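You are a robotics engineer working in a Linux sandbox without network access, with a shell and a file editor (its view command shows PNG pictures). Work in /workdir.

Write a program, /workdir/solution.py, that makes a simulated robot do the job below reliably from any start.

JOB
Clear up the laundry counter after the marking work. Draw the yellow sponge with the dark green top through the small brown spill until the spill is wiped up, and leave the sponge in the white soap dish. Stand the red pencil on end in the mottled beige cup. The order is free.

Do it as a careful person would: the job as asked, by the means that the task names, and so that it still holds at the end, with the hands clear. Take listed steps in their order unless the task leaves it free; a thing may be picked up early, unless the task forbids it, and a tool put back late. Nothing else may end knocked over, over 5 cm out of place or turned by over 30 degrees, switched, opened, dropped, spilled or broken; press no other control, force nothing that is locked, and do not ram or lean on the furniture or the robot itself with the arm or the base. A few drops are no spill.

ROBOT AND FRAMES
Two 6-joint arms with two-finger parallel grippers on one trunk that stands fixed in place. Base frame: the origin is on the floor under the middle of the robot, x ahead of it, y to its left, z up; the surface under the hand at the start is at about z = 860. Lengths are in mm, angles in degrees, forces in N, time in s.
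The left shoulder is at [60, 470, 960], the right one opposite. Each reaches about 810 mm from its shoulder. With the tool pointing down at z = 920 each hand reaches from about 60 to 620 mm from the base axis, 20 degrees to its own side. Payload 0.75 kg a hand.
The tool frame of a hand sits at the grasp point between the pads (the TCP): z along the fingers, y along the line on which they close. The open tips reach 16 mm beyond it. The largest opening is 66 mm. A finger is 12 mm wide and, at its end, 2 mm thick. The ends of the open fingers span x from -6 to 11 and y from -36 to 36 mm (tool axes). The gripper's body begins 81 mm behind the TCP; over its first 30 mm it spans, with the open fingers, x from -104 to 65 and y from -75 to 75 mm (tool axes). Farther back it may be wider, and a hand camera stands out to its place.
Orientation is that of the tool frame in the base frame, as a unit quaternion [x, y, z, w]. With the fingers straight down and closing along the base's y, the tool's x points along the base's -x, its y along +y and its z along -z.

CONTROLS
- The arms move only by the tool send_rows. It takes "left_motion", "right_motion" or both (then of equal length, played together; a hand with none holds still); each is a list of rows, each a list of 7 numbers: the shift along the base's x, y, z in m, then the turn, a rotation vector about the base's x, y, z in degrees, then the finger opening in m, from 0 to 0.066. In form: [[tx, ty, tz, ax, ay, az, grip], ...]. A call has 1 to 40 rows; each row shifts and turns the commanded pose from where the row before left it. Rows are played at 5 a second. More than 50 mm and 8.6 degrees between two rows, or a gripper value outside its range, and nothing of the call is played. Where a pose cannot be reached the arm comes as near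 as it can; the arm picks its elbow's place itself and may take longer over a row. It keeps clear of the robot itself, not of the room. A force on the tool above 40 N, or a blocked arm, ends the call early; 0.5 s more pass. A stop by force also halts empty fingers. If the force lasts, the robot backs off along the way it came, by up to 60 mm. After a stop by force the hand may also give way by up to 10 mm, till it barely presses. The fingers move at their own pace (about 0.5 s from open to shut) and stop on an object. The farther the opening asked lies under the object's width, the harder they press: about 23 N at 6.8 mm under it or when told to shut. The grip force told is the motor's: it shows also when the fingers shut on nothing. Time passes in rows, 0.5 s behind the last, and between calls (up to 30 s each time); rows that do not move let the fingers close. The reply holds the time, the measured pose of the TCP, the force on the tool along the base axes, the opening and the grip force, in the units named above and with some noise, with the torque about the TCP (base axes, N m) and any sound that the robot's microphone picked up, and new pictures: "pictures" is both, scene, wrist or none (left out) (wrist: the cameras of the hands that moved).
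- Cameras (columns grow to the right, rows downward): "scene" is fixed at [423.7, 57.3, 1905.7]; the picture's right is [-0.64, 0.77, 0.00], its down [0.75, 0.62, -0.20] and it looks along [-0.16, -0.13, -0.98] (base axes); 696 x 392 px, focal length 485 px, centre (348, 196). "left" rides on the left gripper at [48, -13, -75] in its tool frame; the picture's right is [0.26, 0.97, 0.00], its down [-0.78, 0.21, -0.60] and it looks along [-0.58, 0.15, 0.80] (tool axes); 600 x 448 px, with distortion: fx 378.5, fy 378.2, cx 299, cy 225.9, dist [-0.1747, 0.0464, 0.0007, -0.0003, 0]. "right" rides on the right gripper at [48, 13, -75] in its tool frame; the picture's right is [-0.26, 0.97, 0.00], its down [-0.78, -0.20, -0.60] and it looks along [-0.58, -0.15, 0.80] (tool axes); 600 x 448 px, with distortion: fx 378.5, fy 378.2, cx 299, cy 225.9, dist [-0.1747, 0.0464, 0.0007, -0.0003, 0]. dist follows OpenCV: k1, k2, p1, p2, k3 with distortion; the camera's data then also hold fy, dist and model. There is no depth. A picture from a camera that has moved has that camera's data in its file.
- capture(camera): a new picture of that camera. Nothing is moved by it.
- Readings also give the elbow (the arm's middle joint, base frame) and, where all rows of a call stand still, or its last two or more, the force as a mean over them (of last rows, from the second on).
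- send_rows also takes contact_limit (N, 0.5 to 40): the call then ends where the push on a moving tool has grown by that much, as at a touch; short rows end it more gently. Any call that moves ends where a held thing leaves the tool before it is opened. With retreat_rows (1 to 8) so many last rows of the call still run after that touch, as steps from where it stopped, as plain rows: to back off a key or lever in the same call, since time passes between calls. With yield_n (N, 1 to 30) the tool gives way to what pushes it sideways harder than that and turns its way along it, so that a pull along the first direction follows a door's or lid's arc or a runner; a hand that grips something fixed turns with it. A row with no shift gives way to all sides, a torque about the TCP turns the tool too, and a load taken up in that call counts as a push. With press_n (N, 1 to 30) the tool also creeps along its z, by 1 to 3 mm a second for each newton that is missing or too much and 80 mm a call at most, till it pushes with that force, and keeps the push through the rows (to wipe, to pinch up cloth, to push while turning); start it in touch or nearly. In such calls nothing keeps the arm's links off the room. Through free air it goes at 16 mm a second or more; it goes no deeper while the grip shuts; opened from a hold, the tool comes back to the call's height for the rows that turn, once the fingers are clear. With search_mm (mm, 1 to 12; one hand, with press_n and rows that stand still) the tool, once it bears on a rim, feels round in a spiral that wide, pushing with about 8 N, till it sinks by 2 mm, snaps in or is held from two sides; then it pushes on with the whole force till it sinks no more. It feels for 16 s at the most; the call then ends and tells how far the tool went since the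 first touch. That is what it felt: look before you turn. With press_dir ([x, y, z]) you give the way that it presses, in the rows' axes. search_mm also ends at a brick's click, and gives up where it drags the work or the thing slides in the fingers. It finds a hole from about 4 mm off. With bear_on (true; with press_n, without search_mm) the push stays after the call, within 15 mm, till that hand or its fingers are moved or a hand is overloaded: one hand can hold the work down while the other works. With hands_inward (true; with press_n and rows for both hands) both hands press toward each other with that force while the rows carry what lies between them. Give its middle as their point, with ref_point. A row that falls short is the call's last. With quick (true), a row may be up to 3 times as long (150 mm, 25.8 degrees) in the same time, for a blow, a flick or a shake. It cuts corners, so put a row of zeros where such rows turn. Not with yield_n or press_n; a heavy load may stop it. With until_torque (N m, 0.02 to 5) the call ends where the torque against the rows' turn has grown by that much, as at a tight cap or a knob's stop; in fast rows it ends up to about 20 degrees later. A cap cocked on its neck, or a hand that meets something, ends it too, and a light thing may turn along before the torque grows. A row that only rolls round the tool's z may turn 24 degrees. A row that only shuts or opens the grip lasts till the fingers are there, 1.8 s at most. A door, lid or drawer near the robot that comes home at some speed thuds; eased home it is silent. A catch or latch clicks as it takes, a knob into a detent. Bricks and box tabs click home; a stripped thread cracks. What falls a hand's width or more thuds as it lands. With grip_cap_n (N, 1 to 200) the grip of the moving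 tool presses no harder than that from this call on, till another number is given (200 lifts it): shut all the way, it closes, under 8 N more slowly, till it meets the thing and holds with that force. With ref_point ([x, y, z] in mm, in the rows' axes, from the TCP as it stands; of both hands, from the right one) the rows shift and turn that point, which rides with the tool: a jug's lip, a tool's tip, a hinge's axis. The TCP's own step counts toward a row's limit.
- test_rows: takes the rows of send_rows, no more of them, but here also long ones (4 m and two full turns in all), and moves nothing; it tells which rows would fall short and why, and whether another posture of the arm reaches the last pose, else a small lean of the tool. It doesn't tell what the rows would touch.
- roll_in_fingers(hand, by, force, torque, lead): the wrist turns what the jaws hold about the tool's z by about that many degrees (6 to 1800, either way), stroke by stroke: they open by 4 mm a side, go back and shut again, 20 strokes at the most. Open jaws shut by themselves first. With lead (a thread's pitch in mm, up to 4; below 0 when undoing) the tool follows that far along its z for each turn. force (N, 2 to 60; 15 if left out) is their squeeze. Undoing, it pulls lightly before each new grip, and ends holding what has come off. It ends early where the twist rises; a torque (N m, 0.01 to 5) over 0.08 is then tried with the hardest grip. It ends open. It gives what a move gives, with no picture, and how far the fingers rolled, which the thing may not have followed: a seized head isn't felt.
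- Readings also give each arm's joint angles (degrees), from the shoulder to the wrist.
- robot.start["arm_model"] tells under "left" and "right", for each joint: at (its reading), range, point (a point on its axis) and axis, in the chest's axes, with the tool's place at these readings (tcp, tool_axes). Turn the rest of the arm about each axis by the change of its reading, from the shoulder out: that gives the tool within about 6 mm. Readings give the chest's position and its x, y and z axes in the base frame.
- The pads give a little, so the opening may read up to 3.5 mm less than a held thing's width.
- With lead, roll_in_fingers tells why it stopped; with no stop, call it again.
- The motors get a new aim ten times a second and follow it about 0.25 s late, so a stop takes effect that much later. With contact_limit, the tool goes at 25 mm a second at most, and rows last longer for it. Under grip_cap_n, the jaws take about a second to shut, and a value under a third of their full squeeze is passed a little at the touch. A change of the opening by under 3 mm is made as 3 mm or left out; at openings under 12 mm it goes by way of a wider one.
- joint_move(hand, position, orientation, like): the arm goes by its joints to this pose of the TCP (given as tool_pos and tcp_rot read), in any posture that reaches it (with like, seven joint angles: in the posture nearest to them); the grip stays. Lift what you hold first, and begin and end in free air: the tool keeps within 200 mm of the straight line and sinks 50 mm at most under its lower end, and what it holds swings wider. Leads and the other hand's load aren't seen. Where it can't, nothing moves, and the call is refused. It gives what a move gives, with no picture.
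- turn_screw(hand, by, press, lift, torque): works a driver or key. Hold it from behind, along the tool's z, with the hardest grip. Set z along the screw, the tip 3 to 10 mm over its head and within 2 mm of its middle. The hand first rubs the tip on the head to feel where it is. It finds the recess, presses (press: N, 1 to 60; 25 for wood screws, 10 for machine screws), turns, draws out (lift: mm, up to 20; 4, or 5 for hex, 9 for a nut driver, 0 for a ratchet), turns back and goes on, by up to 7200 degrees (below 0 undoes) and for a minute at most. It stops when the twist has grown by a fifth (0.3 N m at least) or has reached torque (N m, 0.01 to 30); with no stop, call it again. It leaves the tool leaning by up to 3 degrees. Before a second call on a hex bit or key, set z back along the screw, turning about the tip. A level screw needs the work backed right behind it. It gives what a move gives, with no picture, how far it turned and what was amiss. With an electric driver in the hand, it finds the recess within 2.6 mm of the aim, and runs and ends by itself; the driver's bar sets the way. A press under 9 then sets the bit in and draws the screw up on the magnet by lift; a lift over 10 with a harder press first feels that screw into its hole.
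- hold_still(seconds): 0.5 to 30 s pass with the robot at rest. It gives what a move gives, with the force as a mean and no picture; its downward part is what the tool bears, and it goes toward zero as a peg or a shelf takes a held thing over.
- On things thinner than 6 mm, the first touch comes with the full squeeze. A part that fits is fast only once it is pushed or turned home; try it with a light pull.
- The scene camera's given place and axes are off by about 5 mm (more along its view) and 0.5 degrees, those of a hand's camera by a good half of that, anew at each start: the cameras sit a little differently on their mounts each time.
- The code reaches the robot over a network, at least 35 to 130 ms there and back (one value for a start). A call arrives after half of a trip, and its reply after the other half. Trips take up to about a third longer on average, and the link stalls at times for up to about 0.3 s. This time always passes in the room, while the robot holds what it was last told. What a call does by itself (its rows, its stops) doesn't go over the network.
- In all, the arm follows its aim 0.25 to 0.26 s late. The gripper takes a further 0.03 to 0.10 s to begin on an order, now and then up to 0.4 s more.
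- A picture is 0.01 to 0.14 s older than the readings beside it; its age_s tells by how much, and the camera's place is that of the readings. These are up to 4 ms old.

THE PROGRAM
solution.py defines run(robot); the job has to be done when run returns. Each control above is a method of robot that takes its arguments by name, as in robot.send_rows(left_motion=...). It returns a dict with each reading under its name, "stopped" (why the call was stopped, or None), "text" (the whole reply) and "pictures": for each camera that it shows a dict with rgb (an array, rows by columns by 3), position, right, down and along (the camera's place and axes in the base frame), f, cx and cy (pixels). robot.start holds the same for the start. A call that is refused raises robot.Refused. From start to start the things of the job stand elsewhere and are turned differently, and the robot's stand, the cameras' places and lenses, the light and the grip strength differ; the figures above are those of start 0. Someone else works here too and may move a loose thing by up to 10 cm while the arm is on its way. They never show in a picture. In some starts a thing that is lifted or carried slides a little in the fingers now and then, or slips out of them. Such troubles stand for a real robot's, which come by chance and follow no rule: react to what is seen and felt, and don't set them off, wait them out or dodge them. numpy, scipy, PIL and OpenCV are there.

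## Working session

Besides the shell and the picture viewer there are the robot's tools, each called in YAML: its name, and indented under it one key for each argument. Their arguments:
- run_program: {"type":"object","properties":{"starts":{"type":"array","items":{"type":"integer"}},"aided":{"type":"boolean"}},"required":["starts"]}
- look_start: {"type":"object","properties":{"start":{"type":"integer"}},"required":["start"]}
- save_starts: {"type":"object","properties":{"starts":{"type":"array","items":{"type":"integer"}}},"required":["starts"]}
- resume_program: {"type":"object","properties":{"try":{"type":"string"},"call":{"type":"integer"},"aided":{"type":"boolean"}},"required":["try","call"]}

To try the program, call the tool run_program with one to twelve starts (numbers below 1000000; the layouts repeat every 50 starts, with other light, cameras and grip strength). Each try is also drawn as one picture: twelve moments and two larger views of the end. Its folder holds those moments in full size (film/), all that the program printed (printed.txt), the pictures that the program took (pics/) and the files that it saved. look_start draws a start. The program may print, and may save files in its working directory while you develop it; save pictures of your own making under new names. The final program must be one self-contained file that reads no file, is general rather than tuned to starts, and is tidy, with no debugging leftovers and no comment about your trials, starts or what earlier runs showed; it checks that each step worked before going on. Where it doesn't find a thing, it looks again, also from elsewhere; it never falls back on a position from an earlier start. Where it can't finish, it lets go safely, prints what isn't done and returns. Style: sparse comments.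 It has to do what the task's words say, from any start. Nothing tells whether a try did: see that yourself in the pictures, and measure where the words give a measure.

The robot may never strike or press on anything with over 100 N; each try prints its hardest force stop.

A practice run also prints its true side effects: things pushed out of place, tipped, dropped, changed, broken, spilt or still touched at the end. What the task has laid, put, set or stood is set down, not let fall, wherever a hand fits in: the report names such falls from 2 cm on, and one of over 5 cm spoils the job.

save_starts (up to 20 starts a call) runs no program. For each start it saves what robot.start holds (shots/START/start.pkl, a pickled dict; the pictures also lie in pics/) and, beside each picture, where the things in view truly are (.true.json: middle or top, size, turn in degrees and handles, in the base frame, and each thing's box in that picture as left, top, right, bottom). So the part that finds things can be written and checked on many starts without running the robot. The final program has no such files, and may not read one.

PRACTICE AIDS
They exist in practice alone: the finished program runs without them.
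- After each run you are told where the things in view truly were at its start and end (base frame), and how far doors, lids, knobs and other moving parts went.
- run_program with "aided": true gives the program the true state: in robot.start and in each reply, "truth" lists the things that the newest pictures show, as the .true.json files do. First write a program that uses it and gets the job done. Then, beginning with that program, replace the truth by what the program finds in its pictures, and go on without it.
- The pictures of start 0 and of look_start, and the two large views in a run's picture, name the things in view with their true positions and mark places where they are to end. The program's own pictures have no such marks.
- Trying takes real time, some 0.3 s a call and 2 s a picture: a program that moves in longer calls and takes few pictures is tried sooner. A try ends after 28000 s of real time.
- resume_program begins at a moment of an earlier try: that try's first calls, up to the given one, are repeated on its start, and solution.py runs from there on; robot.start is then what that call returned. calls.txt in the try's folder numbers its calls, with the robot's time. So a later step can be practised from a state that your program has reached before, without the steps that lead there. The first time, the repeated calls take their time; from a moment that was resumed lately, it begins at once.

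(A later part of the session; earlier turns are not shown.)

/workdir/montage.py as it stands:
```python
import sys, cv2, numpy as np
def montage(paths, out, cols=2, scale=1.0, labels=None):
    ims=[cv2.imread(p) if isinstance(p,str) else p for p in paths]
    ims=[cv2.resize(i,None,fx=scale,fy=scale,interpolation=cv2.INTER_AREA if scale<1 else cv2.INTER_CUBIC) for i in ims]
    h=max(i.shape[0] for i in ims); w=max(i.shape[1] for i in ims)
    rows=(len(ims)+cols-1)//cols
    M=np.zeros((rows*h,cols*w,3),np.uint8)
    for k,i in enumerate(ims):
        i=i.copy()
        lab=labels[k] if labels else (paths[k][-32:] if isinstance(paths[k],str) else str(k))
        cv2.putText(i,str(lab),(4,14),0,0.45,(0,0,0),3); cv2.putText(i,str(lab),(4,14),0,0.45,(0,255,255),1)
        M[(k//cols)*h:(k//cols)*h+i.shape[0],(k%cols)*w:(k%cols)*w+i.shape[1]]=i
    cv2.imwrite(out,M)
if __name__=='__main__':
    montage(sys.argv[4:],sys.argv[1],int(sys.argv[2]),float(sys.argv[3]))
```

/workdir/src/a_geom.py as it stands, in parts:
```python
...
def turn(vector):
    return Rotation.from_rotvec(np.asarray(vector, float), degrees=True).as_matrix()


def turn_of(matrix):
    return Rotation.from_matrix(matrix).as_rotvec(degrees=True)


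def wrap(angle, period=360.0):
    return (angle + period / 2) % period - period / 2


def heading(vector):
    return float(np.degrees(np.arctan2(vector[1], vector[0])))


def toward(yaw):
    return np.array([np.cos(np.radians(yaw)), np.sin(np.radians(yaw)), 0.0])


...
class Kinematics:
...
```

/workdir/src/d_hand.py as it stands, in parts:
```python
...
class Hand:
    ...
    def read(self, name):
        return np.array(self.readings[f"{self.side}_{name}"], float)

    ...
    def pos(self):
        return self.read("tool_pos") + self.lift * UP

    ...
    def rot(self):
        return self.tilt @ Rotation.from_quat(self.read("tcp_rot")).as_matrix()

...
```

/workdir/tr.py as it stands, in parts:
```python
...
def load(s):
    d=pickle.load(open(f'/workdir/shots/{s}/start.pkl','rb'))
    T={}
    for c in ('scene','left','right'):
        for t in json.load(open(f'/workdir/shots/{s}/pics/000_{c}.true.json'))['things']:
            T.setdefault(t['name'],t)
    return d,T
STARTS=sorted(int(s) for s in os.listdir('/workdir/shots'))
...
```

```bash
cd /workdir && cat src/d_hand.py src/e_fit.py
```

```text
WRIST = 200.0
FINGERTIP = np.array([8.0, 0.0, TIP])
SOFTNESS = np.array([0.3, 0.4, 0.15, 1.5, 0.6, 0.0])  # degrees per N m, for each joint
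FRICTION = np.array([[-0.4, -3.3, -2.1, -0.1, -0.3, 0], [0.4, 1.8, 1.6, 0.1, 0.3, 0]])  # N m
FRICTION_PER_MM = np.array([[0, -0.006, 0, 0, 0, 0], [0, 0.002, 0, 0, 0, 0]])


class Trouble(Exception):
    """A step did not go as planned."""


def finger_outline(view, rot, pos):
    """Points on the silhouette of the open fingertips in a hand's picture, and points just outside."""
    front, back, outer = np.array([[8.1, 33, TIP], [-1.6, 33, TIP], [8.1, 35.4, TIP]])
    edges = ((outer + [5.9, 11.5, -28], outer), (front, back), (back, back + [-10.1, 2.8, -28]))
    steps = np.linspace(0.1, 0.9, 12)[:, None]
    points, outside = [], []
    for side in (1, -1):
        for start, end in edges:
            uv = view.project((start + (end - start) * steps) * [1, side, 1], rot, pos)
            along = (uv[-1] - uv[0]) / np.linalg.norm(uv[-1] - uv[0])
            points.append(uv)
            outside.append(uv + side * np.array([-along[1], along[0]]))
    return np.vstack(points), np.vstack(outside)


def block(xs, ys, zs):
    """Points that fill a box."""
    axes = [np.linspace(low, high, int((high - low) / 28) + 2) for low, high in (xs, ys, zs)]
    return np.stack(np.meshgrid(*axes), -1).reshape(-1, 3)


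BODY = np.vstack([block((-28, 28), (-76, 76), (-108, -81)), block((38, 66), (-26, 26), (-98, -68)),
                  block((-120, -40), (-26, 26), (-140, -90)), block((-45, 45), (-45, 45), (-245, -130))])


def fingers(opening):
    sections = (((-2, 8), (0, 3), TIP), ((-7, 11), (0, 8), 2), ((-12, 14), (0, 14), -12), ((-28, 28), (0, 27), -42))
    return np.array([(x, side * (opening / 2 + y), z)
                     for xs, ys, z in sections for x in xs for y in ys for side in (1, -1)])


def hull(pos, rot, opening, load=()):
    """Points all over the gripper and what it holds."""
    return pos + np.vstack([BODY, fingers(opening), *load]) @ rot.T


class Hand:
    def __init__(self, robot, side, readings):
        self.robot, self.side, self.readings = robot, side, readings
        self.kin = Kinematics(robot.start["arm_model"][side], np.array(robot.start["chest position"]))
        self.shoulder = self.kin.points[1]
        self.grip, self.load = OPEN, []
        self.tilt, self.lift = np.eye(3), 0.0  # how the hand truly lies against its readings
        self.lens = View(robot.start["pictures"][side])
        self.eye_rot, self.eye_pos = self.rot.T @ self.lens.rot, (self.lens.pos - self.pos) @ self.rot

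    def read(self, name):
        return np.array(self.readings[f"{self.side}_{name}"], float)

    @property
    def pos(self):
        return self.read("tool_pos") + self.lift * UP

    @property
    def rot(self):
        return self.tilt @ Rotation.from_quat(self.read("tcp_rot")).as_matrix()

    def solve(self, pos, rot, joints):
        return self.kin.inverse(pos - self.lift * UP, self.tilt.T @ rot, joints)

    @property
    def joints(self):
        rough = self.read("joint angles")[self.kin.used]
        fine = self.solve(self.pos, self.rot, rough)
        return rough if fine is None else fine

    @property
    def width(self):
        return float(self.read("gripper_width"))

    @property
    def holds(self):
        return self.read("gripper_force") > 1.5 and self.width > 3

    def outward(self, pos):
        return heading(np.asarray(pos)[:2] - self.shoulder[:2])

    def posture(self, pos, rot):
        """The elbow-up joint angles for a pose, or None."""
        wrist = pos - WRIST * rot[:, 2]
        if np.linalg.norm(wrist - self.shoulder) > 597:
            return None
        swing = self.outward(wrist) * self.kin.axes[0, 2]
        roll = wrap(self.outward(wrist) - yaw_pitch(rot)[0]) * self.kin.axes[0, 2]
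        return self.solve(pos, rot, [swing, 10, 80, 0, 60, roll])

    def reaches(self, pos, rot):
        joints = self.posture(pos, rot)
        return self.kin.margin(joints) > 2 and joints[4] > 12

    def lean_to_reach(self, pos, rot, pivot, most=40):
        """The least outward lean about pivot that brings a pose within reach, and that pose; or None."""
        for lean in range(0, most + 1, 4):
            swing = turn(-lean * toward(self.outward(pivot) + 90))
            pose = pivot + swing @ (pos - pivot), swing @ rot
            if self.reaches(*pose):
                return lean, pose
        return None

    def above(self, pos, rot, rise):
        found = self.lean_to_reach(pos + rise * UP, rot, pos + rise * UP)
        if not found:
            raise Trouble("a place is out of reach")
        return found[1]

    def sweep(self, postures):
        """Poses on the way through postures, with the joints turning evenly."""
        poses = []
        for start, end in zip([self.joints] + postures, postures):
            speeds = [self.kin.forward(joints)[2] @ (end - start) for joints in np.linspace(start, end, 5)]
            count = max(max(np.linalg.norm(s[:3]) / 30, np.linalg.norm(s[3:]) / 6, 1) for s in speeds)
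            for joints in np.linspace(start, end, int(np.ceil(count)) + 1)[1:]:
                pos, rot, _ = self.kin.forward(joints)
                poses.append((pos + self.lift * UP, self.tilt @ rot))
        return poses

    def line(self, stops, step):
        """Poses on the straight way through stops."""
        poses = []
        for (pos, rot), (next_pos, next_rot) in zip([(self.pos, self.rot)] + stops, stops):
            spin = turn_of(next_rot @ rot.T)
            count = int(max(np.linalg.norm(next_pos - pos) / step, np.linalg.norm(spin) / 6)) + 1
            poses += [(pos + (next_pos - pos) * k, turn(spin * k) @ rot) for k in np.arange(1, count + 1) / count]
        return poses

    def strain(self):
        """How far each joint trails its command, and how far it does so when sliding back or forth."""
        tcp, rot, jacobian = self.kin.forward(self.joints)
        force, lever = self.read("ft_force"), WRIST * rot[:, 2]
        torque = np.degrees(jacobian[:3]).T @ force + jacobian[3:].T @ (
            1000 * self.read("wrist_torque") - np.cross(lever, force))
        stretch = np.linalg.norm((tcp - lever - self.shoulder)[:2]) - 390
        return -torque / 1000 * SOFTNESS, *((FRICTION + stretch * FRICTION_PER_MM) * SOFTNESS)

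    def rows_for(self, poses):
        """Rows through as many poses as one call takes, each joint led by its friction."""
        rows, joints, (lag, low, high) = [], self.joints, self.strain()
        pos, rot, _ = self.kin.forward(joints + lag)
        for count, pose in enumerate(poses, 1):
            last, joints = joints, self.solve(*pose, joints)
            if joints is None:
                raise Trouble("a pose is out of reach")
            step = joints - last
            edge = np.where(step > 0, np.maximum(lag, high), np.minimum(lag, low))
            lag = lag + (edge - lag) * np.minimum(np.abs(step) / 0.15, 1)
            next_pos, next_rot, _ = self.kin.forward(joints + lag)
            shift, spin = next_pos - pos, turn_of(next_rot @ rot.T)
            parts = int(max(np.linalg.norm(shift) / 48, np.linalg.norm(spin) / 8.3)) + 1
            rows += [[*(shift / 1000 / parts), *(spin / parts), self.grip / 1000]] * parts
            pos, rot = next_pos, next_rot
            if len(rows) > 34:
                break
        return rows[:40], count

    def play(self, poses, **options):
        """Move through poses; the reason for an early stop, or None."""
        for _ in range(12):
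            rows, count = self.rows_for(poses)
            stopped = self.send(rows, **options)
            if stopped and ("left the tool" not in stopped or self.load and not self.holds):
                return stopped
            if stopped:  # soft foam sets that stop off without leaving the fingers
                count = np.argmin([np.linalg.norm(pos - self.pos) + 3 * np.linalg.norm(turn_of(rot @ self.rot.T))
                                   for pos, rot in poses[:count]])
            poses = poses[count:]
            if not poses:
                return None
        return "the move did not come to its end"

    def send(self, rows, **options):
        reply = self.robot.send_rows(**{f"{self.side}_motion": np.array(rows, float).tolist()}, **options)
        self.readings.update(reply)
        return reply["stopped"]

    def rest(self, rows=1, **options):
        return self.send([[0, 0, 0, 0, 0, 0, self.grip / 1000]] * rows, **options)

    def go(self, pos, rot=None, step=30.0, **options):
        return self.play(self.line([(pos, self.rot if rot is None else rot)], step), **options)

    def settle(self, pos, rot, tolerance=1.5, tries=6):
        """Work off what the joints' friction and sag leave of a move."""
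        for _ in range(tries):
            if np.linalg.norm(pos - self.pos) < tolerance and np.linalg.norm(turn_of(rot @ self.rot.T)) < 1.5:
                break
            self.go(pos, rot)

    def set_grip(self, opening, rows=2, **options):
        self.grip = float(opening)
        return self.rest(rows, **options)

    def look(self):
        self.rest(pictures="wrist")
        view = View(self.readings["pictures"][self.side], self.rot @ self.eye_rot, self.pos + self.rot @ self.eye_pos)
        view.free = self.past_fingers(self.width)
        return view

    def sees(self, points, pos, rot, margin):
        """Whether the camera would show all points from a pose, and nearly all past the open fingers."""
        uv = self.lens.project(points, rot @ self.eye_rot, pos + rot @ self.eye_pos)
        inside = (uv > margin).all() and (uv < np.array(self.lens.rgb.shape[1::-1]) - margin).all()
        return inside and sample(self.past_fingers(OPEN), uv[None]).mean() > 0.85

    def adopt(self, sighting, top):
        """Correct the hand's tilt and height by a thing known to lie level at top, and return that thing."""
        fix = turn(-sighting.tilt)
        centre = self.pos + fix @ (sighting.centre - self.pos)
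        self.tilt, self.lift = fix @ self.tilt, self.lift + top - centre[2]
        return Thing(centre, sighting.yaw)

    def past_fingers(self, opening):
        free = np.full(self.lens.rgb.shape[:2], 255, np.uint8)
        blade = [(8.1, 0, TIP), (-1.6, 0, TIP), (8.1, 2.4, TIP), (19, 24, -36), (19, 0, -36), (-21, 0, -36)]
        root = [(x, y, z) for x in (-28, 28) for y in (0, 27) for z in (-38, -50)]
        for side in (1, -1):
            for corners in (np.array(blade), np.array(root)):
                points = np.vstack([corners * k + corner * (1 - k) for corner in corners for k in (0.25, 0.5, 1)])
                uv = self.lens.project((points + [0, opening / 2, 0]) * [1, side, 1], self.eye_rot, self.eye_pos)
                cv2.fillConvexPoly(free, cv2.convexHull(np.int32(uv)), 0)
        return np.float32(cv2.erode(free, np.ones((9, 9))) > 0)

    def hide(self, view):
        """Mark what this arm covers in another camera's picture."""
        wrist, elbow = self.pos - WRIST * self.rot[:, 2], self.read("elbow")
        cube = block((-45, 45), (-45, 45), (-45, 45))
        parts = (hull(self.pos, self.rot, self.width, self.load), np.vstack([wrist + cube, elbow + cube]),
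                 np.vstack([elbow + cube, self.shoulder + cube]))
        for points in parts:
            cv2.fillConvexPoly(view.free, cv2.convexHull(np.int32(view.project(points))), 0)

    def calibrate(self, views):
        """Find where the camera sits from the open fingertips, the only dark thing common to all views."""
        view = views[0]
        dark = ramp(np.max([v.rgb.max(2) for v in views], 0).astype(np.float32), 170, 30)
        soft = cv2.GaussianBlur(dark, (0, 0), 2)

        def contrast(pos):
            uv, outside = finger_outline(view, self.eye_rot, pos)
            normals = 4 * (outside - uv)
            return (sample(soft, (uv - normals)[None]) - sample(soft, (uv + normals)[None])).mean()

        shifts = np.arange(-9, 9.1, 1.5)
        rough = max((self.eye_pos + self.eye_rot @ [a, b, 0] for a in shifts for b in shifts), key=contrast)
        x, share, _ = fit_outline(
            lambda x: finger_outline(view, self.eye_rot @ turn(x[3:]), rough + x[:3]), np.zeros(6),
            [4, 4, 4, 0.3, 0.3, 0.3], [(dark, reach) for reach in (10, 5, 3)], np.ones_like(dark))
        if share > 0.6:
            self.eye_pos, self.eye_rot = rough + x[:3], self.eye_rot @ turn(x[3:])
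        return share > 0.6


def box_rim(shape, spacing=3.0):
    """Points round a rounded rectangle, and their outward normals."""
    points, normals = [], []
    inner = np.array(shape[:2]) - shape[2]
    for k, corner in enumerate(([1, 1], [-1, 1], [-1, -1], [1, -1])):
        for angle in np.arange(90 * k + 15, 90 * k + 90, 30):
            normals.append(toward(angle)[:2])
            points.append(inner * corner + shape[2] * normals[-1])
        normal, along = toward(90 * k + 90)[:2], toward(90 * k + 180)[:2]
        for step in np.arange(spacing / 2, 2 * inner[k % 2], spacing):
            normals.append(normal)
            points.append(inner * corner + shape[2] * normal + step * along)
    return np.array(points), np.array(normals)


def outline_of(thing, shape, heights):
    rim = thing.xy + box_rim(shape, 10)[0] @ turn([0, 0, thing.yaw])[:2, :2].T
    return np.vstack([np.c_[rim, np.full(len(rim), z)] for z in heights])


class Sighting(Thing):
    """A box's top as fitted in a hand's picture."""

    def __init__(self, centre, rot, score=1.0):
        super().__init__(centre, heading(rot[:, 0]), score)
        self.centre, self.rot = centre, rot
        self.tilt = turn_of(rot @ turn([0, 0, -self.yaw]))


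class BoxFit:
    """Fits a box, of which the sides that face the camera show edges at the given depths under its top."""

    def __init__(self, view, guess, shape, top, depths):
        self.view, self.middle, self.yaw = view, at(guess.xy, top), guess.yaw
        self.across = toward(heading(self.middle - view.pos) + 90)
        points, normals = box_rim(shape)
        facing = ((guess.local(view.pos) - points) * normals).sum(1) > 0
        parts = [(~facing, 0.0)] + [(facing, depth) for depth in depths]
        self.points = np.vstack([np.c_[points, np.full(len(points), -depth)][part] for part, depth in parts])
        self.normals = np.vstack([np.c_[normals, np.zeros(len(points))][part] for part, _ in parts])
        self.far = np.arange(len(self.points)) < (~facing).sum()

    def pose(self, x):
        tilt = x[3] * self.across + x[4] * np.cross(self.across, UP)
        return self.middle + x[:3], turn(tilt) @ turn([0, 0, self.yaw + x[5]])

    def outline(self, x):
        centre, rot = self.pose(x)
        return [self.view.project(centre + (self.points + out * self.normals) @ rot.T) for out in (0.0, 0.5)]

    def fit(self, start, tilts, score, reaches, used=True):
        stages = [(score, reach) for reach in reaches]
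        return fit_outline(self.outline, start, [30, 30, 15, *tilts, 10], stages, self.view.free, used)

    def result(self, x, share, support):
        self.view.dbg = self.outline(x)[0]
        return Sighting(*self.pose(x), share) if share > 0.7 and support > 20 else None


def rough_place(view, score, guess, shape, top):
    return best_box(view, score, top, shape, (-99, -2), (4, 12), region(guess.xy, 60))


def fit_sponge(view, guess, top=SPONGE_TOP, tilt=4.0):
    score = greenish(view.tone)
    box = BoxFit(view, rough_place(view, score, guess, SPONGE, top), SPONGE, top, [7.0])
    return box.result(*box.fit(np.zeros(6), [tilt, tilt], score, (40, 30, 20, 12, 6, 3, 3)))


def fit_dish(view, guess):
    """The near wall may look white or mirror the wood, so its rim and foot are sought together."""
    pale, blue = grey(view.tone), view.tone[..., 2] - view.tone[..., 1]
    box = BoxFit(view, rough_place(view, pale, guess, DISH, DISH_TOP), DISH, DISH_TOP, [1.0, 14.5])
    rough = box.fit(np.zeros(6), [1, 2], pale, (30, 20, 12, 6), box.far)[0]
    fits = []
    for tilt in np.arange(-7, 7.1, 1.4):
        x = box.fit(np.r_[rough[:3], tilt, rough[4:]], [0.05, 2], pale, (12, 5), box.far)[0]
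        fits.append(box.fit(x, [4, 4], blue, (6, 4, 3)))
    return box.result(*max(fits, key=lambda fit: fit[2]))


def fit_held(view, centre, rot):
    """The sponge's top near where it should be between the fingers, which dent the middle of its sides."""
    inside = copy.copy(view)
    inside.rot, inside.pos = rot.T @ view.rot, (view.pos - centre) @ rot
    score = greenish(view.tone)
    labels, count = ndimage.label(ndimage.binary_opening(score * view.free > 0.5, iterations=3))
    if not count:
        return None
    patch = np.argwhere(labels == 1 + np.argmax(np.bincount(labels.ravel())[1:]))[:, ::-1]
    filled = cv2.fillConvexPoly(np.zeros_like(score), cv2.convexHull(np.int32(patch)), 1.0)
    box = BoxFit(inside, Thing((0, 0)), SPONGE, 0.0, [7.0])
    ends = np.abs(box.points[:, 0]) > 27
    x = box.fit(np.zeros(6), [6, 2], filled, (70, 50, 30, 15), ends)[0]
    x, share, support = box.fit(x, [3, 2], score, (10, 6, 4), ends)
    view.dbg = box.outline(x)[0]
    if share < 0.6 or support < 10:
        return None
    shift, spin = box.pose(x)
    return Sighting(centre + rot @ shift, rot @ spin, share)
```

```bash
cd /workdir && cat src/f_counter.py src/g_sponge.py exp/dbg.py exp/e10.py
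```

```text
FINDERS = {"sponge": find_sponge, "dish": find_dish, "pencil": find_pencil, "cup": find_cup}
SOLIDS = {"sponge": (SPONGE, SPONGE_TOP), "dish": (DISH, DISH_TOP), "cup": ((CUP_RADIUS,) * 3, CUP_TOP),
          "pencil": ((PENCIL_HALF, PENCIL_RADIUS, 0.0), TABLE + 2 * PENCIL_RADIUS)}
CLUTTER_TOP = TABLE + 130


class Counter:
    """What lies where, and how the hands get about between it."""

    def __init__(self, robot):
        self.robot, readings = robot, dict(robot.start)
        self.left, self.right = (Hand(robot, side, readings) for side in ("left", "right"))
        self.things, self.shift = {}, np.zeros(3)
        self.clutter = self.walls = np.full(GRID.shape[:2], 999.0)
        self.front = CORNER[0]

    def home(self, hand):
        return at(hand.shoulder[:2] + [170, 0], 1130), attitude(0)

    def get_ready(self):
        for hand in (self.left, self.right):
            views = [View(self.robot.start["pictures"][hand.side])]
            pos, rot = self.home(hand)
            for stop in ((hand.pos + pos) / 2 + [40, 0, 0], pos):
                hand.go(stop, rot)
                views.append(hand.look())
            hand.calibrate(views)

    def picture(self):
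        view = View(self.robot.capture(camera="scene")["pictures"]["scene"])
        view.pos += self.shift
        self.left.hide(view)
        self.right.hide(view)
        return view

    def survey(self):
        """Note the things of the job and all else that stands on the counter."""
        view = self.picture()
        self.things = {name: finder(view, region()) for name, finder in FINDERS.items()}
        wood, seen = from_above(view, wooden(view.tone), TABLE)
        middle = np.abs(GRID[0, :, 1]) < 330
        self.front = GRID[np.argmax(wood[:, middle].mean(1) > 0.55), 0, 0]
        flat = from_above(view, np.maximum(brown(view.tone), ramp(view.tone[..., 0], -0.2, -0.4)
                                           * ramp(view.tone[..., 1], -0.1, 0.1)), TABLE)[0]
        other = (wood + flat < 0.5) & (seen > 0) & (GRID[..., 0] > self.front + 20)
        for name, thing in self.things.items():
            if thing:
                shape, top = SOLIDS[name]
                for z in (TABLE, top):
                    spots = view.pos[:2] + (GRID - view.pos[:2]) * (view.pos[2] - z) / (view.pos[2] - TABLE)
                    other &= box_distance(thing.local(spots), shape) > 8
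        other = ndimage.binary_opening(other, iterations=6)
        self.clutter = CELL * ndimage.distance_transform_edt(~other)
        back = GRID[..., 0] > self.front + 250
        unseen = ndimage.binary_opening(seen == 0, iterations=3) & back
        walls = ndimage.binary_propagation(unseen | other & back & (np.abs(GRID[..., 1]) > 470),
                                           mask=(unseen | other) & back)
        self.walls = CELL * ndimage.distance_transform_edt(~walls)
        return view

    def gap(self, points, skip=()):
        """The least distance of points from the things on the counter."""
        cells = np.clip(np.int32((points[:, :2] - CORNER) / CELL), 0, np.array(GRID.shape[:2]) - 1)
        gaps = [self.walls[tuple(cells.T)], np.maximum(self.clutter[tuple(cells.T)], points[:, 2] - CLUTTER_TOP)]
        for name, thing in self.things.items():
            if thing and name not in skip:
                shape, top = SOLIDS[name]
                gaps.append(np.maximum(box_distance(thing.local(points), shape), points[:, 2] - top))
        return float(np.min(gaps))

    def travel(self, hand, pos, rot, skip=()):
        """Take a hand to a pose by the lowest way that is clear."""
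        def room(pose):
            points = hull(*pose, hand.grip, hand.load)
            return min(self.gap(points, skip), points[:, 2].min() - TABLE)

        goal = hand.posture(pos, rot)
        if goal is None:
            raise Trouble("a place is out of reach")
        enough, ways = min(25, room((hand.pos, hand.rot)) - 3, room((pos, rot)) - 3), []
        for rise in (0, 30, 60, 100, 150):
            z = min(hand.pos[2], pos[2]) + rise
            stops = [hand.lean_to_reach(at(p, z), r, at(p, z)) for p, r in ((hand.pos, hand.rot), (pos, rot)) if p[2] < z]
            way = hand.sweep([hand.posture(*stop[1]) for stop in stops if stop] + [goal])
            ways.append((min(map(room, way)), way))
            if ways[-1][0] >= enough:
                break
        if hand.play(max(ways, key=lambda w: w[0])[1]):
            raise Trouble("the arm was stopped on its way")

    def park(self, hand):
        self.travel(hand, *self.home(hand))

    def vantage(self, hand, points, pos, rot, margin):
        """Look from the nearest place behind or above a pose from which the hand's camera shows all points."""
        yaw, best = yaw_pitch(rot)[0], (np.inf, None)
        for rise in (0, 25, 50, 90):
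            for back in range(5, 260, 15):
                found = hand.lean_to_reach(pos + rise * UP - back * toward(yaw), rot, points.mean(0))
                if found and hand.sees(points, *found[1], margin):
                    gap = min(self.gap(hull(*found[1], OPEN)), found[1][0][2] - pos[2] + 15)
                    best = min(best, (np.hypot(rise, back) + 3 * found[0] + 6 * max(0, 15 - gap), found[1]),
                               key=lambda b: b[0])
                    break
        if best[1] is None:
            raise Trouble("there is no place to look from")
        self.travel(hand, *best[1])
        return hand.look()

    def poke(self, hand, spot, way, distance, skip):
        """Push with the nearly shut fingertips against an upright face at spot."""
        opening, best = 14.0, (np.inf, None)
        for swing in range(-90, 91, 30):
            for pitch in (30, 10):
                rot = attitude(hand.outward(spot) + swing, pitch)
                found = hand.lean_to_reach(spot + distance * way - TIP * rot[:, 2], rot, spot + distance * way, 32)
                if found:
                    rot = found[1][1]
                    points = fingers(opening) @ rot.T
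                    points = points[points[:, 2] < points[:, 2].min() + 26]
                    tips = points[:8]
                    flare = (points @ way).max() - (tips @ way).max()
                    lead = tips.mean(0) + way * ((points @ way).max() - tips.mean(0) @ way)
                    pos = spot - at(lead, tips[:, 2].min())
                    gap = min(self.gap(hull(pos + k * way, rot, opening), skip) for k in (-8, distance))
                    cost = 2 * flare + np.ptp(tips[:, 2]) + 0.2 * found[0] + 2 * max(0, 15 - gap) + 0.03 * abs(swing)
                    best = min(best, (cost, (pos, rot)), key=lambda b: b[0])
        if best[1] is None:
            raise Trouble("a place is out of reach")
        pos, rot = best[1]
        hand.grip = opening
        self.travel(hand, *hand.above(pos - 10 * way, rot, 35))
        hand.settle(*hand.above(pos - 10 * way, rot, 0), tolerance=2.5, tries=3)
        hand.go(*hand.above(pos + distance * way, rot, 0), step=4)
        hand.play(hand.line([hand.above(pos - 6 * way, rot, rise) for rise in (3, 40)], 12))
        hand.set_grip(OPEN)


DISH_FLOOR, DISH_INSIDE = TABLE + 4, np.array([51.0, 36.0])
SPONGE_HEIGHT = SPONGE_TOP - TABLE
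SPONGE_BODY = block((-48, 48), (-33, 33), (-SPONGE_HEIGHT, 0))
SPONGE_CORNERS = np.array([[48.0, 33, 0], [-48, 33, 0], [-48, -33, 0], [48, -33, 0]])
PUSH = 12.0
DEEP, SHALLOW = (23.0, 46.0), (13.0, 52.0)  # fingertips under the sponge's top, and their opening


def grip_on(pitch, depth):
    """The middle of the sponge's top and its axes, in the tool's frame."""
    rot = attitude(0, pitch)
    return FINGERTIP + rot.T @ [0, 0, depth], rot.T


class Sponge:
    """Takes, carries and sets down the sponge with the right hand."""

    def __init__(self, counter):
        self.counter, self.hand = counter, counter.right
        self.held = self.taken_from = None

    def sight(self, name, pose):
        """Find the sponge or the dish from near the pose in which the hand will work on it."""
        shape, top = SOLIDS[name]
        fit = fit_sponge if name == "sponge" else fit_dish
        for close in (False, True):
            guess = self.counter.things[name]
            rot = pose(guess)[1]
            stance = (at(guess.xy, TABLE + 68), rot, 22) if close else (at(guess.xy, TABLE + 115), attitude(yaw_pitch(rot)[0], 12), 50)
            view = self.counter.vantage(self.hand, outline_of(guess, shape, (top, top - 12)), *stance)
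            sighting = fit(view, guess)
            if not sighting or abs(sighting.centre[2] - top) > 28 or np.linalg.norm(sighting.tilt) > 14:
                raise Trouble(f"the {name} is not where it was")
            self.counter.things[name] = self.hand.adopt(sighting, top)
        return self.counter.things[name]

    def entry(self, sponge, yaw, pitch, side, depth):
        """The fingers open no wider than the sponge: one goes down first and pushes it, then the other follows."""
        yaw += wrap(sponge.yaw - yaw, 180)
        stages = [(9, -14, 18), (9, 9, 18), (4, 9, 18), (0, 9, 18), (-4, 9, 18)]
        stages += [(-4 - (PUSH - 4) * k, 9 + 3 * k, 18 * (1 - k)) for k in np.linspace(0, 1, 9)[1:]]
        stages += [(-PUSH, deeper, 0) for deeper in np.arange(depth, 12, -4)[::-1]]
        poses = []
        for out, deep, roll in stages:
            rot = turn(-side * roll * toward(yaw)) @ attitude(yaw, pitch)
            place = at(sponge.xy, SPONGE_TOP - deep) + side * (OPEN / 2 + out) * toward(yaw + 90)
            poses.append((place - rot @ (FINGERTIP + [0, side * OPEN / 2, 0]), rot))
        return poses

    def entry_cost(self, sponge, yaw, pitch, side, depth):
        poses = self.entry(sponge, yaw, pitch, side, depth)
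        poses = [poses[k] for k in (0, 1, 4, -1)]
        if not all(self.hand.reaches(*pose) for pose in poses):
            return np.inf
        pushed = sponge.xy - side * PUSH * toward(yaw + 90)[:2]
        body = at(pushed, SPONGE_TOP) + SPONGE_BODY @ turn([0, 0, yaw]).T
        gap = min(self.counter.gap(np.vstack([hull(*pose, OPEN), body]), ("sponge",)) for pose in poses)
        return (2 * max(0, 20 - gap) + 0.1 * abs(wrap(yaw - self.hand.outward(sponge.xy)))
                + 0.5 * max(0, self.counter.front + 50 - pushed[0]))

    def choose_grasp(self, depth, later):
        """The cheapest way to take the sponge, counting what later(held) costs with it."""
        sponge, options = self.counter.things["sponge"], []
        for pitch in (40, 32, 24, 12):
            cost = min(later(grip_on(pitch, depth)), 300) + 0.1 * abs(pitch - 30)
            options += [(cost + self.entry_cost(sponge, yaw, pitch, side, depth), yaw, pitch, side)
                        for yaw in (sponge.yaw, sponge.yaw + 180) for side in (1, -1)]
        cost, *grasp = min(options)
        if not np.isfinite(cost):
            raise Trouble("the sponge is out of reach")
        return grasp

    def take(self, grasp, depth, squeeze):
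        hand, (yaw, pitch, side) = self.hand, grasp
        sponge = self.sight("sponge", lambda guess: self.entry(guess, *grasp, depth)[-1])
        poses = self.entry(sponge, *grasp, depth)
        self.counter.travel(hand, *poses[0], ("sponge",))
        hand.settle(*poses[0], tolerance=2)
        hand.go(*poses[1], step=10)
        hand.settle(*poses[1], tolerance=2)
        hand.play(poses[2:])
        hand.settle(*poses[-1], tries=2)
        hand.set_grip(squeeze, 3)
        top = at(sponge.xy, SPONGE_TOP) - side * PUSH * toward(yaw + 90)
        self.hold((top - hand.pos) @ hand.rot * [1, 0, 1], attitude(0, yaw_pitch(hand.rot)[1]).T)
        self.taken_from = Thing(top, yaw_pitch(hand.rot)[0]), hand.tilt, hand.lift
        self.counter.things["sponge"] = None
        hand.go(*hand.above(hand.pos, hand.rot, 28))
        self.measure()
        return sponge

    def hold(self, centre, rot):
        self.held = centre, rot
        self.hand.load = [centre + SPONGE_BODY @ rot.T]

    def in_fingers(self):
        hand = self.hand
        seen = fit_held(hand.look(), hand.pos + hand.rot @ self.held[0], hand.rot @ self.held[1])
        return seen and ((seen.centre - hand.pos) @ hand.rot, hand.rot.T @ seen.rot)

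    def measure(self):
        """Check that the sponge is still held, and note how it sits."""
        held = self.in_fingers()
        if not self.hand.holds:
            raise Trouble("the sponge left the fingers")
        if held:
            self.hold(*held)

    def sole_at(self, held, xy, z, yaw, most):
        """The lean, and the pose that puts the held sponge's lowest edge at height z; or None."""
        rot = turn([0, 0, yaw]) @ held[1].T
        found = self.hand.lean_to_reach(at(xy, z + SPONGE_HEIGHT) - rot @ held[0], rot, at(xy, z), most)
        if not found:
            return None
        lean, (pos, rot) = found
        lowest = (pos + (held[0] + SPONGE_BODY @ held[1].T) @ rot.T)[:, 2].min()
        return lean, (pos + (z - lowest) * UP, rot)

    def let_go(self):
        """Open and draw back; the sponge fills the whole opening, so see that it stays behind."""
        hand = self.hand
        pos, rot = hand.pos, hand.rot
        ahead = toward(yaw_pitch(rot)[0])
        self.counter.things["sponge"] = Thing(pos + rot @ self.held[0], heading(ahead))
        for back in (12, 45, 30):
            hand.load = []
            hand.set_grip(OPEN, 3)
            hand.go(*hand.above(pos - back * ahead, rot, 32), step=5)
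            stuck = self.in_fingers()
            if not stuck or np.linalg.norm(stuck[0] - self.held[0]) > 18:
                break
            hand.go(pos, rot, step=8)
            hand.set_grip(SHALLOW[1], 3)
        else:
            raise Trouble("the sponge clings to the fingers")
        self.held = None

    def put_back(self):
        hand = self.hand
        place, hand.tilt, hand.lift = self.taken_from
        found = self.sole_at(self.held, place.xy, TABLE, place.yaw, 16)
        if not found:
            raise Trouble("the sponge cannot be set down")
        self.counter.travel(hand, *hand.above(*found[1], 28))
        hand.go(*found[1], step=8)
        hand.settle(*found[1], tolerance=2.5, tries=2)
        self.let_go()


class Wiping:
    def __init__(self, sponge):
        self.sponge, self.counter, self.hand = sponge, sponge.counter, sponge.hand

    def strokes(self, spill, held, aside=0.0):
        """The cost, and the poses at both ends of a stroke across the spill with the sponge flat on the counter."""
        best, hand = (np.inf, None), self.hand
        body = [held[0] + SPONGE_BODY @ held[1].T]
        for swing in (0, 15, -15, 30, -30, 45, -45):
            yaw = hand.outward(spill.mean(0)) + swing
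            local = Thing(spill.mean(0), yaw).local(spill)
            low, high = local.min(0), local.max(0)
            middle = at(spill.mean(0), TABLE) + toward(yaw) * ((low[0] + high[0]) / 2 + aside)
            cost, ends = 0.1 * abs(swing), []
            for side, edge in ((-1, low[1]), (1, high[1])):
                choices = []
                for beyond in (36, 25, 12, 0, -12):
                    found = self.sponge.sole_at(held, middle + toward(yaw + 90) * (edge + side * beyond), TABLE, yaw, 16)
                    if found:
                        gap = self.counter.gap(hull(*found[1], DEEP[1], body), ("sponge",))
                        choices.append((0.3 * (36 - beyond) + 2 * max(0, 14 - gap) + 2 * found[0], found[1]))
                price, pose = min(choices, key=lambda c: c[0], default=(np.inf, None))
                cost, ends = cost + price, ends + [pose]
            best = min(best, (cost, ends), key=lambda b: b[0])
        return best

    def run(self, spill, press):
        sponge, hand = self.sponge, self.hand
        listed = self.counter.things["sponge"]
        seen = sponge.take(sponge.choose_grasp(DEEP[0], lambda held: self.strokes(spill, held)[0]), *DEEP)
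        if np.linalg.norm(seen.xy - listed.xy) < 25:
            spill = spill + seen.xy - listed.xy
        for aside in (-7, 7):
            ends = self.strokes(spill, sponge.held, aside)[1]
            if not ends:
                raise Trouble("the spill is out of reach")
            start, end = ends
            self.counter.travel(hand, *hand.above(*start, 25))
            hand.settle(*hand.above(*start, 10), tolerance=2.5, tries=3)
            low = [(pos - press * UP, rot) for pos, rot in (start, end, start)]
            hand.play(hand.line(low + [hand.above(*start, 28)], 12))
            sponge.measure()
        sponge.put_back()


class Stowing:
    def __init__(self, sponge):
        self.sponge, self.counter, self.hand = sponge, sponge.counter, sponge.hand

    def pose(self, dish, held):
        """The cost and the pose for setting the held sponge into the dish."""
        best = (np.inf, None)
        for yaw in (dish.yaw, dish.yaw + 180):
            found = self.sponge.sole_at(held, dish.xy, DISH_FLOOR + 2, yaw, 32)
            if found:
                lean, (pos, rot) = found
                pos = pos - 0.1 * lean * toward(self.hand.outward(dish.xy))
                gap = self.counter.gap(hull(pos, rot, OPEN), ("sponge", "dish"))
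                cost = lean + 2 * max(0, 20 - gap) + 0.03 * abs(wrap(yaw - self.hand.outward(dish.xy)))
                best = min(best, (cost, (pos, rot)), key=lambda b: b[0])
        return best

    def reachable(self, dish, held):
        pose = self.pose(dish, held)[1]
        if not pose:
            raise Trouble("the dish is out of reach")
        return pose

    def run(self):
        sponge, hand = self.sponge, self.hand
        grasp = sponge.choose_grasp(SHALLOW[0], lambda held: self.pose(self.counter.things["dish"], held)[0])
        dish = sponge.sight("dish", lambda guess: self.reachable(guess, grip_on(grasp[1], SHALLOW[0])))
        at_dish = hand.tilt, hand.lift
        sponge.take(grasp, *SHALLOW)
        hand.tilt, hand.lift = at_dish
        self.counter.travel(hand, *hand.above(*self.reachable(dish, sponge.held), 30))
        sponge.measure()
        pose = self.reachable(dish, sponge.held)
        hand.settle(*hand.above(*pose, 15), tolerance=1.2)
        hand.go(*pose, step=5)
        hand.settle(*pose, tries=2)
        sponge.let_go()
        self.seat(dish, pose)

    def seat(self, dish, pose):
        """See that the sponge lies flat on the dish's floor, and push it off the rim where it does not."""
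        points = outline_of(dish, DISH, (DISH_TOP + SPONGE_HEIGHT, DISH_TOP))
        for _ in range(5):
            seen = fit_sponge(self.counter.vantage(self.hand, points, at(dish.xy, TABLE + 80), pose[1], 25), dish, SPONGE_TOP + 8, 10.0)
            if not seen or np.linalg.norm(seen.xy - dish.xy) > 35:
                break
            self.counter.things["sponge"] = seen
            tops = seen.centre + SPONGE_CORNERS @ seen.rot.T
            if tops[:, 2].max() < DISH_FLOOR + SPONGE_HEIGHT + 6.5:
                return
            self.nudge(dish, tops - SPONGE_HEIGHT * seen.rot[:, 2])
        raise Trouble("the sponge does not lie in the dish")

    def nudge(self, dish, corners):
        sides = []
        for k in range(4):
            out = toward(dish.yaw + 90 * k)
            pair = corners[np.argsort(corners @ out)[2:]]
            over = (pair - at(dish.xy, 0)) @ out - DISH_INSIDE[k % 2]
            sides.append(((pair[:, 2] + 0.6 * np.clip(over, -4, 12)).mean(), k, out, pair, over))
        _, _, out, pair, over = max(sides)
        spot = pair.mean(0) + np.clip((over[0] - over[1]) / 12, -0.3, 0.3) * (pair[0] - pair[1])
        self.counter.poke(self.hand, at(spot, DISH_TOP + 9), -out, max(over.max(), 0) + 8, ("sponge", "dish"))


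import pickle, traceback
np.set_printoptions(precision=1,suppress=True,linewidth=200)
LOG=[]; OUT=[]
def note(*a): OUT.append(' '.join(map(str,a)))
def keep(tag,v,**extra):
    v.__dict__.update(extra); LOG.append((tag,v))
def truth(rd,name): return [t for t in rd.get('truth',[]) if t['name']==name]
class Spy:
    def __init__(s,r): s.r=r; s.start=r.start; s.Refused=r.Refused; s.calls=[]
    def __getattr__(s,n):
        f=getattr(s.r,n)
        def g(**k):
            o=f(**k); s.calls.append((n,k,{a:b for a,b in o.items() if a!='pictures'}))
            odd=[(a,o[a]) for a in o if 'reach' in a or 'clear' in a or 'short' in a]
            if odd or o.get('stopped'): (note if 'left the tool' in str(o.get('stopped')) else print)('   !!',len(s.calls),str(odd)[:150],str(o.get('stopped'))[:110])
            return o
        return g
    def save(s):
        pickle.dump(({a:b for a,b in s.start.items() if a!='pictures'},s.calls),open('calls.pkl','wb'))
        pickle.dump([(t,{k:x for k,x in v.__dict__.items() if k!='tone'}) for t,v in LOG],open('log.pkl','wb'))
        open('notes.txt','w').write('\n'.join(OUT)+'\n')
def caller(): return '/'.join(f.name for f in traceback.extract_stack()[-5:-2])
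_look=Hand.look
def _l(self):
    v=_look(self); keep(caller(),v,truth=self.readings.get('truth'),tool=(self.pos,self.rot),eye=(self.eye_pos,self.eye_rot),side=self.side)
    note(len(LOG)-1,'call',len(self.robot.calls),LOG[-1][0],self.side,self.pos,np.round(yaw_pitch(self.rot)),self.width,self.read('gripper_force')); return v
Hand.look=_l
_picture=Counter.picture
def _p(self):
    v=_picture(self); keep('scene',v); note(len(LOG)-1,'call',len(self.robot.calls),'scene'); return v
Counter.picture=_p
def _wrap(name):
    f=globals()[name]
    def g(*a,**k):
        r=f(*a,**k)
        if name=='fit_held' and r: note('     held shift',(r.centre-a[1])@a[2],turn_of(a[2].T@r.rot),round(r.score,2))
        else: note('    ',name,r and {k:np.round(x,2) for k,x in r.__dict__.items() if k not in('rot','xy' if hasattr(r,'centre') else '')})
        return r
    globals()[name]=g
for _n in [n for n in list(globals()) if n.startswith('fit_') and n!='fit_outline']: _wrap(_n)


def run(robot):
    robot=Spy(robot)
    try:
        C=Counter(robot); C.get_ready(); v=C.survey(); S=Sponge(C); R=C.right
        nudge=Stowing.nudge
        def n2(*a): print('nudge'); nudge(*a)
        Stowing.nudge=n2
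        Wiping(S).run(find_spill(v,region()),9); C.park(R); v=C.survey(); p=find_spill(v,region(),60); print('spill left',p is not None and len(p)*4)
        for k in range(2):
            try: Stowing(S).run(); break
            except Trouble as t: print(t); R.load=[]; R.set_grip(OPEN); C.park(R); C.survey()
        C.park(R); C.picture()
    finally: robot.save()
```

View /workdir/start0/pics/000_scene.png

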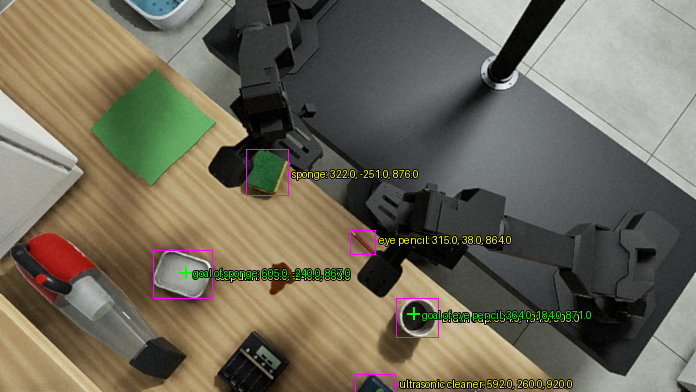

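```bash
cd /workdir && cat lib.py tr.py m.py k.py d1.py; ls runs | tail -5; ls runs/* | tail -20; nproc
```

```text
import glob,pickle,json,sys
exec(''.join(open(f).read() for f in sorted(glob.glob('/workdir/src/[a-w]_*.py'))))
from montage import montage
np.set_printoptions(precision=1,suppress=True,linewidth=200)
def loadpic(path):
    d=json.load(open(path.replace('.png','.json'))); d['rgb']=cv2.imread(path)[...,::-1].copy(); return d
def views(run):
    out=[]
    for tag,d in pickle.load(open(glob.glob(f'/workdir/runs/{run}*/log.pkl')[0],'rb')):
        v=View.__new__(View); v.__dict__.update(d); v.tone=tones(v.rgb); v.tag=tag; out.append(v)
    return out
import json,pickle,numpy as np,os
def load(s):
    d=pickle.load(open(f'/workdir/shots/{s}/start.pkl','rb'))
    T={}
    for c in ('scene','left','right'):
        for t in json.load(open(f'/workdir/shots/{s}/pics/000_{c}.true.json'))['things']:
            T.setdefault(t['name'],t)
    return d,T
STARTS=sorted(int(s) for s in os.listdir('/workdir/shots'))
if __name__=='__main__':
  for s in STARTS:
    d,T=load(s)
    o=f"{s:2d} "
    sp=T.get('sponge')
    if sp:
        c=np.array(sp['corners']); e=c[1]-c[0]; e2=c[2]-c[1]
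        o+=f"sp {sp['centre']} {np.linalg.norm(e):.0f}x{np.linalg.norm(e2):.0f} y{np.degrees(np.arctan2(e[1],e[0]))%180:.0f} t{sp['top_z']} | "
    for n in ('soap dish','eye pencil','brush cup'):
        t=T.get(n)
        o+= f"{n[:4]} {[int(x) for x in t['centre']]} {[int(x) for x in t['size']]} y{t['yaw']:.0f} | " if t else 'none | '
    u=T.get('ultrasonic cleaner')
    if u: o+=f"us {u['centre']} {u['yaw']}"
    print(o)
  for s in STARTS:
    d,T=load(s); p=d['pictures']['scene']
    print(s,d['left_tool_pos'],d['right_tool_pos'],d['chest position'],p['position'],p['along'],p['f'],p['rgb'].shape, d['pictures']['left']['f'], d['arm_model']['left']['point'][1], set(T)-{'sponge','soap dish','eye pencil','brush cup','ultrasonic cleaner','ultrasonic cleaner lid','ultrasonic cleaner start button'})
from lib import *
ims=[];L=[]
for a in sys.argv[3:]:
    run,_,sel=a.partition(':'); log=pickle.load(open(glob.glob(f'runs/{run}*/log.pkl')[0],'rb'))
    for k in (eval(sel) if sel else range(len(log))):
        tag,d=log[k]; im=d['rgb'][...,::-1].copy()
        for u in d.get('dbg',[]): cv2.circle(im,tuple(np.int32(np.clip(u,-999,2000)*16)),24,(255,0,255),-1,16,4)
        ims.append(im); L.append(f'{run[-7:]} {k} {tag}')
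montage(ims,'tmp/m.png',int(sys.argv[1]),float(sys.argv[2]),L)
from lib import *
st,calls=pickle.load(open(f'runs/{sys.argv[1]}/calls.pkl','rb')); side=sys.argv[4] if len(sys.argv)>4 else 'right'
for i,(n,k,r) in list(enumerate(calls,1))[int(sys.argv[2]):int(sys.argv[3])]:
    if side+'_tool_pos' not in r: continue
    R=Rotation.from_quat(r[side+'_tcp_rot']).as_matrix(); p=np.array(r[side+'_tool_pos'])
    w=r[side+'_gripper_width']
    print(i,len(k.get(side+'_motion',[])),'P' if k.get('pictures') else ' ',p,np.round(yaw_pitch(R)),'tips',np.array([(p+R@[8,s*w/2,16])[2] for s in (1,-1)]),w,r[side+'_gripper_force'],np.array(r[side+'_ft_force']),(r['stopped'] or '')[:60])
import sys,time
exec(''.join(open('/workdir/src/'+f).read() for f in('a_geom.py','b_view.py','c_find.py')))
from tr import *
np.set_printoptions(precision=0,suppress=True,linewidth=200)
for s in STARTS:
    d,T=load(s); v=View(d['pictures']['scene']); o=f'{s:2d}'; t0=time.time()
    for f,n in((find_sponge,'sponge'),(find_dish,'soap dish'),(find_pencil,'eye pencil'),(find_cup,'brush cup')):
        r=f(v,region())
        o+=' | '+(f"{r.score:.2f} {r.xy[0]-T[n]['centre'][0]:4.0f}{r.xy[1]-T[n]['centre'][1]:4.0f}"+(f" y{wrap(r.yaw-T[n]['yaw'],90):3.0f}" if n in('soap dish','eye pencil') else '') if r else 'NONE')
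    p=find_spill(v,region()); print(o,'|',None if p is None else (p.mean(0),len(p)*4,np.ptp(p,axis=0)),f'{time.time()-t0:.1f}s')
016_start24
016_start4
016_start7
017_start12
017_start7
calls.pkl
calls.txt
film
film.png
log.pkl
notes.txt
pics
printed.txt
solution.py

runs/017_start7:
calls.pkl
calls.txt
film
film.png
log.pkl
notes.txt
pics
printed.txt
solution.py
2
```

```bash
cd /workdir && cat > p1.py <<'E'
from lib import *
from tr import *
d,T=load(0)
print(d['arm_model']['left']['range']); print(np.array(d['arm_model']['left']['axis']).round(2).tolist())
print(T['eye pencil']); print(T['brush cup'])
for s in STARTS:
    d,T=load(s); k=Kinematics(d['arm_model']['left'],np.array(d['chest position'])); sh=k.points[1]
    p=np.array(T['eye pencil']['centre']); c=np.array(T['brush cup']['centre'])
    print(s,'pen',p[:2],'r%.0f rel%4.0f'%(np.linalg.norm((p-sh)[:2]),wrap(T['eye pencil']['yaw']-heading(p-sh),180)),'cup',c[:2],'r%.0f'%np.linalg.norm((c-sh)[:2]),'d%.0f'%np.linalg.norm((c-p)[:2]),end='\n' if s%2 else '  |  ')
E
python3 p1.py
```

```text
[[-175.0, 175.0], [-104.0, 70.0], [0.0, 0.0], [2.0, 178.0], [-175.0, 175.0], [-105.0, 126.0], [-175.0, 175.0]]
[[0.0, 0.0, -1.0], [0.87, 0.48, 0.0], [0.0, 0.0, 0.0], [0.87, 0.48, 0.0], [-0.43, 0.77, -0.48], [0.88, 0.48, -0.0], [0.01, -0.01, 1.0]]
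{'name': 'eye pencil', 'centre': [315.0, 38.0, 864.0], 'size': [9.0, 130.0, 9.0], 'yaw': 175.0, 'tilt': 0, 'foot_top_z': [860.0, 869.0], 'box': [350, 230, 375, 254]}
{'name': 'brush cup', 'centre': [364.0, 184.0, 905.0], 'size': [72.0, 70.0, 90.0], 'yaw': 58.0, 'tilt': 0, 'foot_top_z': [860.0, 950.0], 'box': [396, 298, 438, 337]}
0 pen [315.  38.] r502 rel  54 cup [364. 184.] r417 d154  |  1 pen [455. 183.] r488 rel  38 cup [536. 174.] r560 d81
2 pen [314. 135.] r420 rel  39 cup [404. 377.] r356 d258  |  3 pen [490. 125.] r551 rel -58 cup [394. 211.] r423 d129
4 pen [306.  59.] r479 rel  78 cup [329. 229.] r361 d172  |  5 pen [381. 158.] r448 rel -69 cup [565. 187.] r579 d186
6 pen [554. 151.] r588 rel  23 cup [410. 325.] r379 d226  |  7 pen [374. 239.] r390 rel  42 cup [551. 186.] r567 d185
8 pen [434.  99.] r527 rel -47 cup [380. 189.] r426 d105  |  9 pen [325.  64.] r485 rel  53 cup [334. 213.] r376 d149
10 pen [377.  57.] r521 rel  70 cup [428. 185.] r465 d138  |  11 pen [433. 217.] r451 rel  26 cup [499. 197.] r517 d69
12 pen [353.  46.] r515 rel  77 cup [367. 225.] r393 d180  |  13 pen [343.  38.] r517 rel -62 cup [536. 199.] r548 d251
14 pen [344. 193.] r397 rel -17 cup [505. 179.] r532 d162  |  15 pen [435. 128.] r507 rel -83 cup [329. 255.] r344 d165
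16 pen [379.  67.] r514 rel -55 cup [446. 364.] r400 d304  |  17 pen [353.  98.] r474 rel   7 cup [512. 216.] r519 d198
18 pen [343.  79.] r483 rel  -6 cup [478. 100.] r558 d137  |  19 pen [532. 156.] r567 rel  44 cup [342. 279.] r341 d226
20 pen [324. 142.] r421 rel  66 cup [421. 257.] r419 d150  |  21 pen [338. 115.] r451 rel  49 cup [382. 306.] r361 d196
22 pen [376. 151.] r449 rel -29 cup [378. 280.] r370 d129  |  23 pen [329. 156.] r413 rel  -7 cup [385. 288.] r372 d143
24 pen [404. 133.] r481 rel  12 cup [410. 253.] r412 d120  |  25 pen [364.  77.] r497 rel  52 cup [385. 263.] r385 d187
26 pen [317. 123.] r432 rel  43 cup [489. 262.] r477 d221  |  27 pen [328.  94.] r462 rel -16 cup [361. 279.] r357 d188
28 pen [501. 163.] r537 rel  63 cup [433. 276.] r421 d132  |  29 pen [478. 127.] r541 rel -56 cup [449. 229.] r458 d106
30 pen [355.  58.] r507 rel  82 cup [341. 249.] r357 d192  |  31 pen [298.  82.] r455 rel  44 cup [428. 163.] r479 d153
32 pen [393.  96.] r501 rel  16 cup [474. 281.] r455 d202  |  33 pen [367.  97.] r483 rel  38 cup [495.  81.] r583 d129
34 pen [335. 214.] r376 rel  44 cup [424. 299.] r402 d123  |  35 pen [438.  51.] r564 rel -38 cup [547. 127.] r596 d133
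36 pen [310. 114.] r435 rel  77 cup [397. 242.] r407 d155  |  37 pen [384. 163.] r446 rel  47 cup [498. 250.] r490 d143
38 pen [342.  84.] r478 rel   8 cup [431. 220.] r447 d163  |  39 pen [430. 148.] r491 rel  17 cup [482. 276.] r464 d138
```

```bash
cd /workdir && cat > q1.py <<'E'
from lib import *
import re,os
for run in sorted(os.listdir('runs')):
    if run<'014' or not os.path.exists(f'runs/{run}/notes.txt'): continue
    st,calls=pickle.load(open(f'runs/{run}/calls.pkl','rb')); L=open(f'runs/{run}/notes.txt').read().split('\n')
    log=pickle.load(open(f'runs/{run}/log.pkl','rb')); o=[]
    for a,b in zip(L,L[1:]):
        m=re.match(r'(\d+) call (\d+) \S*sight\S*',a); n=re.search(r"fit_(\w+) .*'centre': array\(\[([^\]]*)\].*'tilt': array\(\[([^\]]*)\]",b)
        if m and n:
            v=log[int(m[1])][1]; r=calls[int(m[2])-1][2]; raw=np.array(r['right_tool_pos']); R=Rotation.from_quat(r['right_tcp_rot']).as_matrix()
            c=np.array([float(x) for x in n[2].split(',')]); t=np.array([float(x) for x in n[3].split(',')]); pos,rot=v['tool']
            fix=turn(-t); z=(pos+fix@(c-pos))[2]; lift=pos[2]-raw[2]+(892 if n[1]=='sponge' else 876)-z
            tilt=turn_of(fix@rot@R.T); w=raw-200*R[:,2]-[60,-470,960]; h=heading(w)
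            o.append(f"{n[1][0]} r{np.hypot(*w[:2]):.0f}/{np.hypot(*(raw[:2]-[60,-470])):.0f} L{lift:.0f} p{tilt@toward(h+90):.1f} r{tilt@toward(h):.1f}")
    print(run,' | '.join(o[:8]))
E
python3 q1.py; grep -h "held shift" runs/016*/notes.txt
```

```text
016_start12 s r461/454 L-2 p2.4 r2.7 | s r450/467 L-4 p1.3 r2.0
016_start24 s r406/499 L8 p-0.5 r1.6 | s r406/503 L6 p-0.9 r1.9
016_start4 s r331/422 L1 p1.7 r1.6 | s r337/437 L1 p1.7 r1.0 | d r536/535 L3 p1.7 r0.3 | d r537/542 L3 p1.7 r0.5 | s r313/404 L2 p1.5 r1.2 | s r319/413 L1 p1.6 r1.5
016_start7 
017_start12 s r443/442 L1 p1.3 r2.6 | s r441/453 L-3 p1.4 r2.4 | s r443/454 L-0 p1.3 r2.5 | s r453/466 L-3 p1.3 r2.4 | s r431/443 L0 p1.4 r2.5 | s r443/454 L-3 p1.3 r2.4 | s r446/456 L-0 p1.2 r2.5 | s r456/466 L-3 p1.2 r2.5
017_start7 s r544/548 L4 p1.0 r-1.2 | s r562/555 L6 p0.5 r-1.0 | s r551/561 L4 p1.0 r-1.3 | s r567/566 L6 p0.7 r-1.0
     held shift [  6.5  -0.1 -26.1] [-6.6  5.8 -1.2] 0.96
     held shift [-3.6  0.6 -1.4] [-0.1 -2.5  0.9] 0.65
     held shift [-0.5  1.2  0.9] [ 0.1 -0.3  2.6] 0.62
     held shift [ 10.3  -2.6 -23.3] [ 1.  -0.6 -2.7] 0.98
     held shift [-2.  -0.9 -2.4] [ 2.5  1.  -0.9] 0.79
     held shift [-0.2  0.1  0.5] [0.3 0.4 1. ] 0.86
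```

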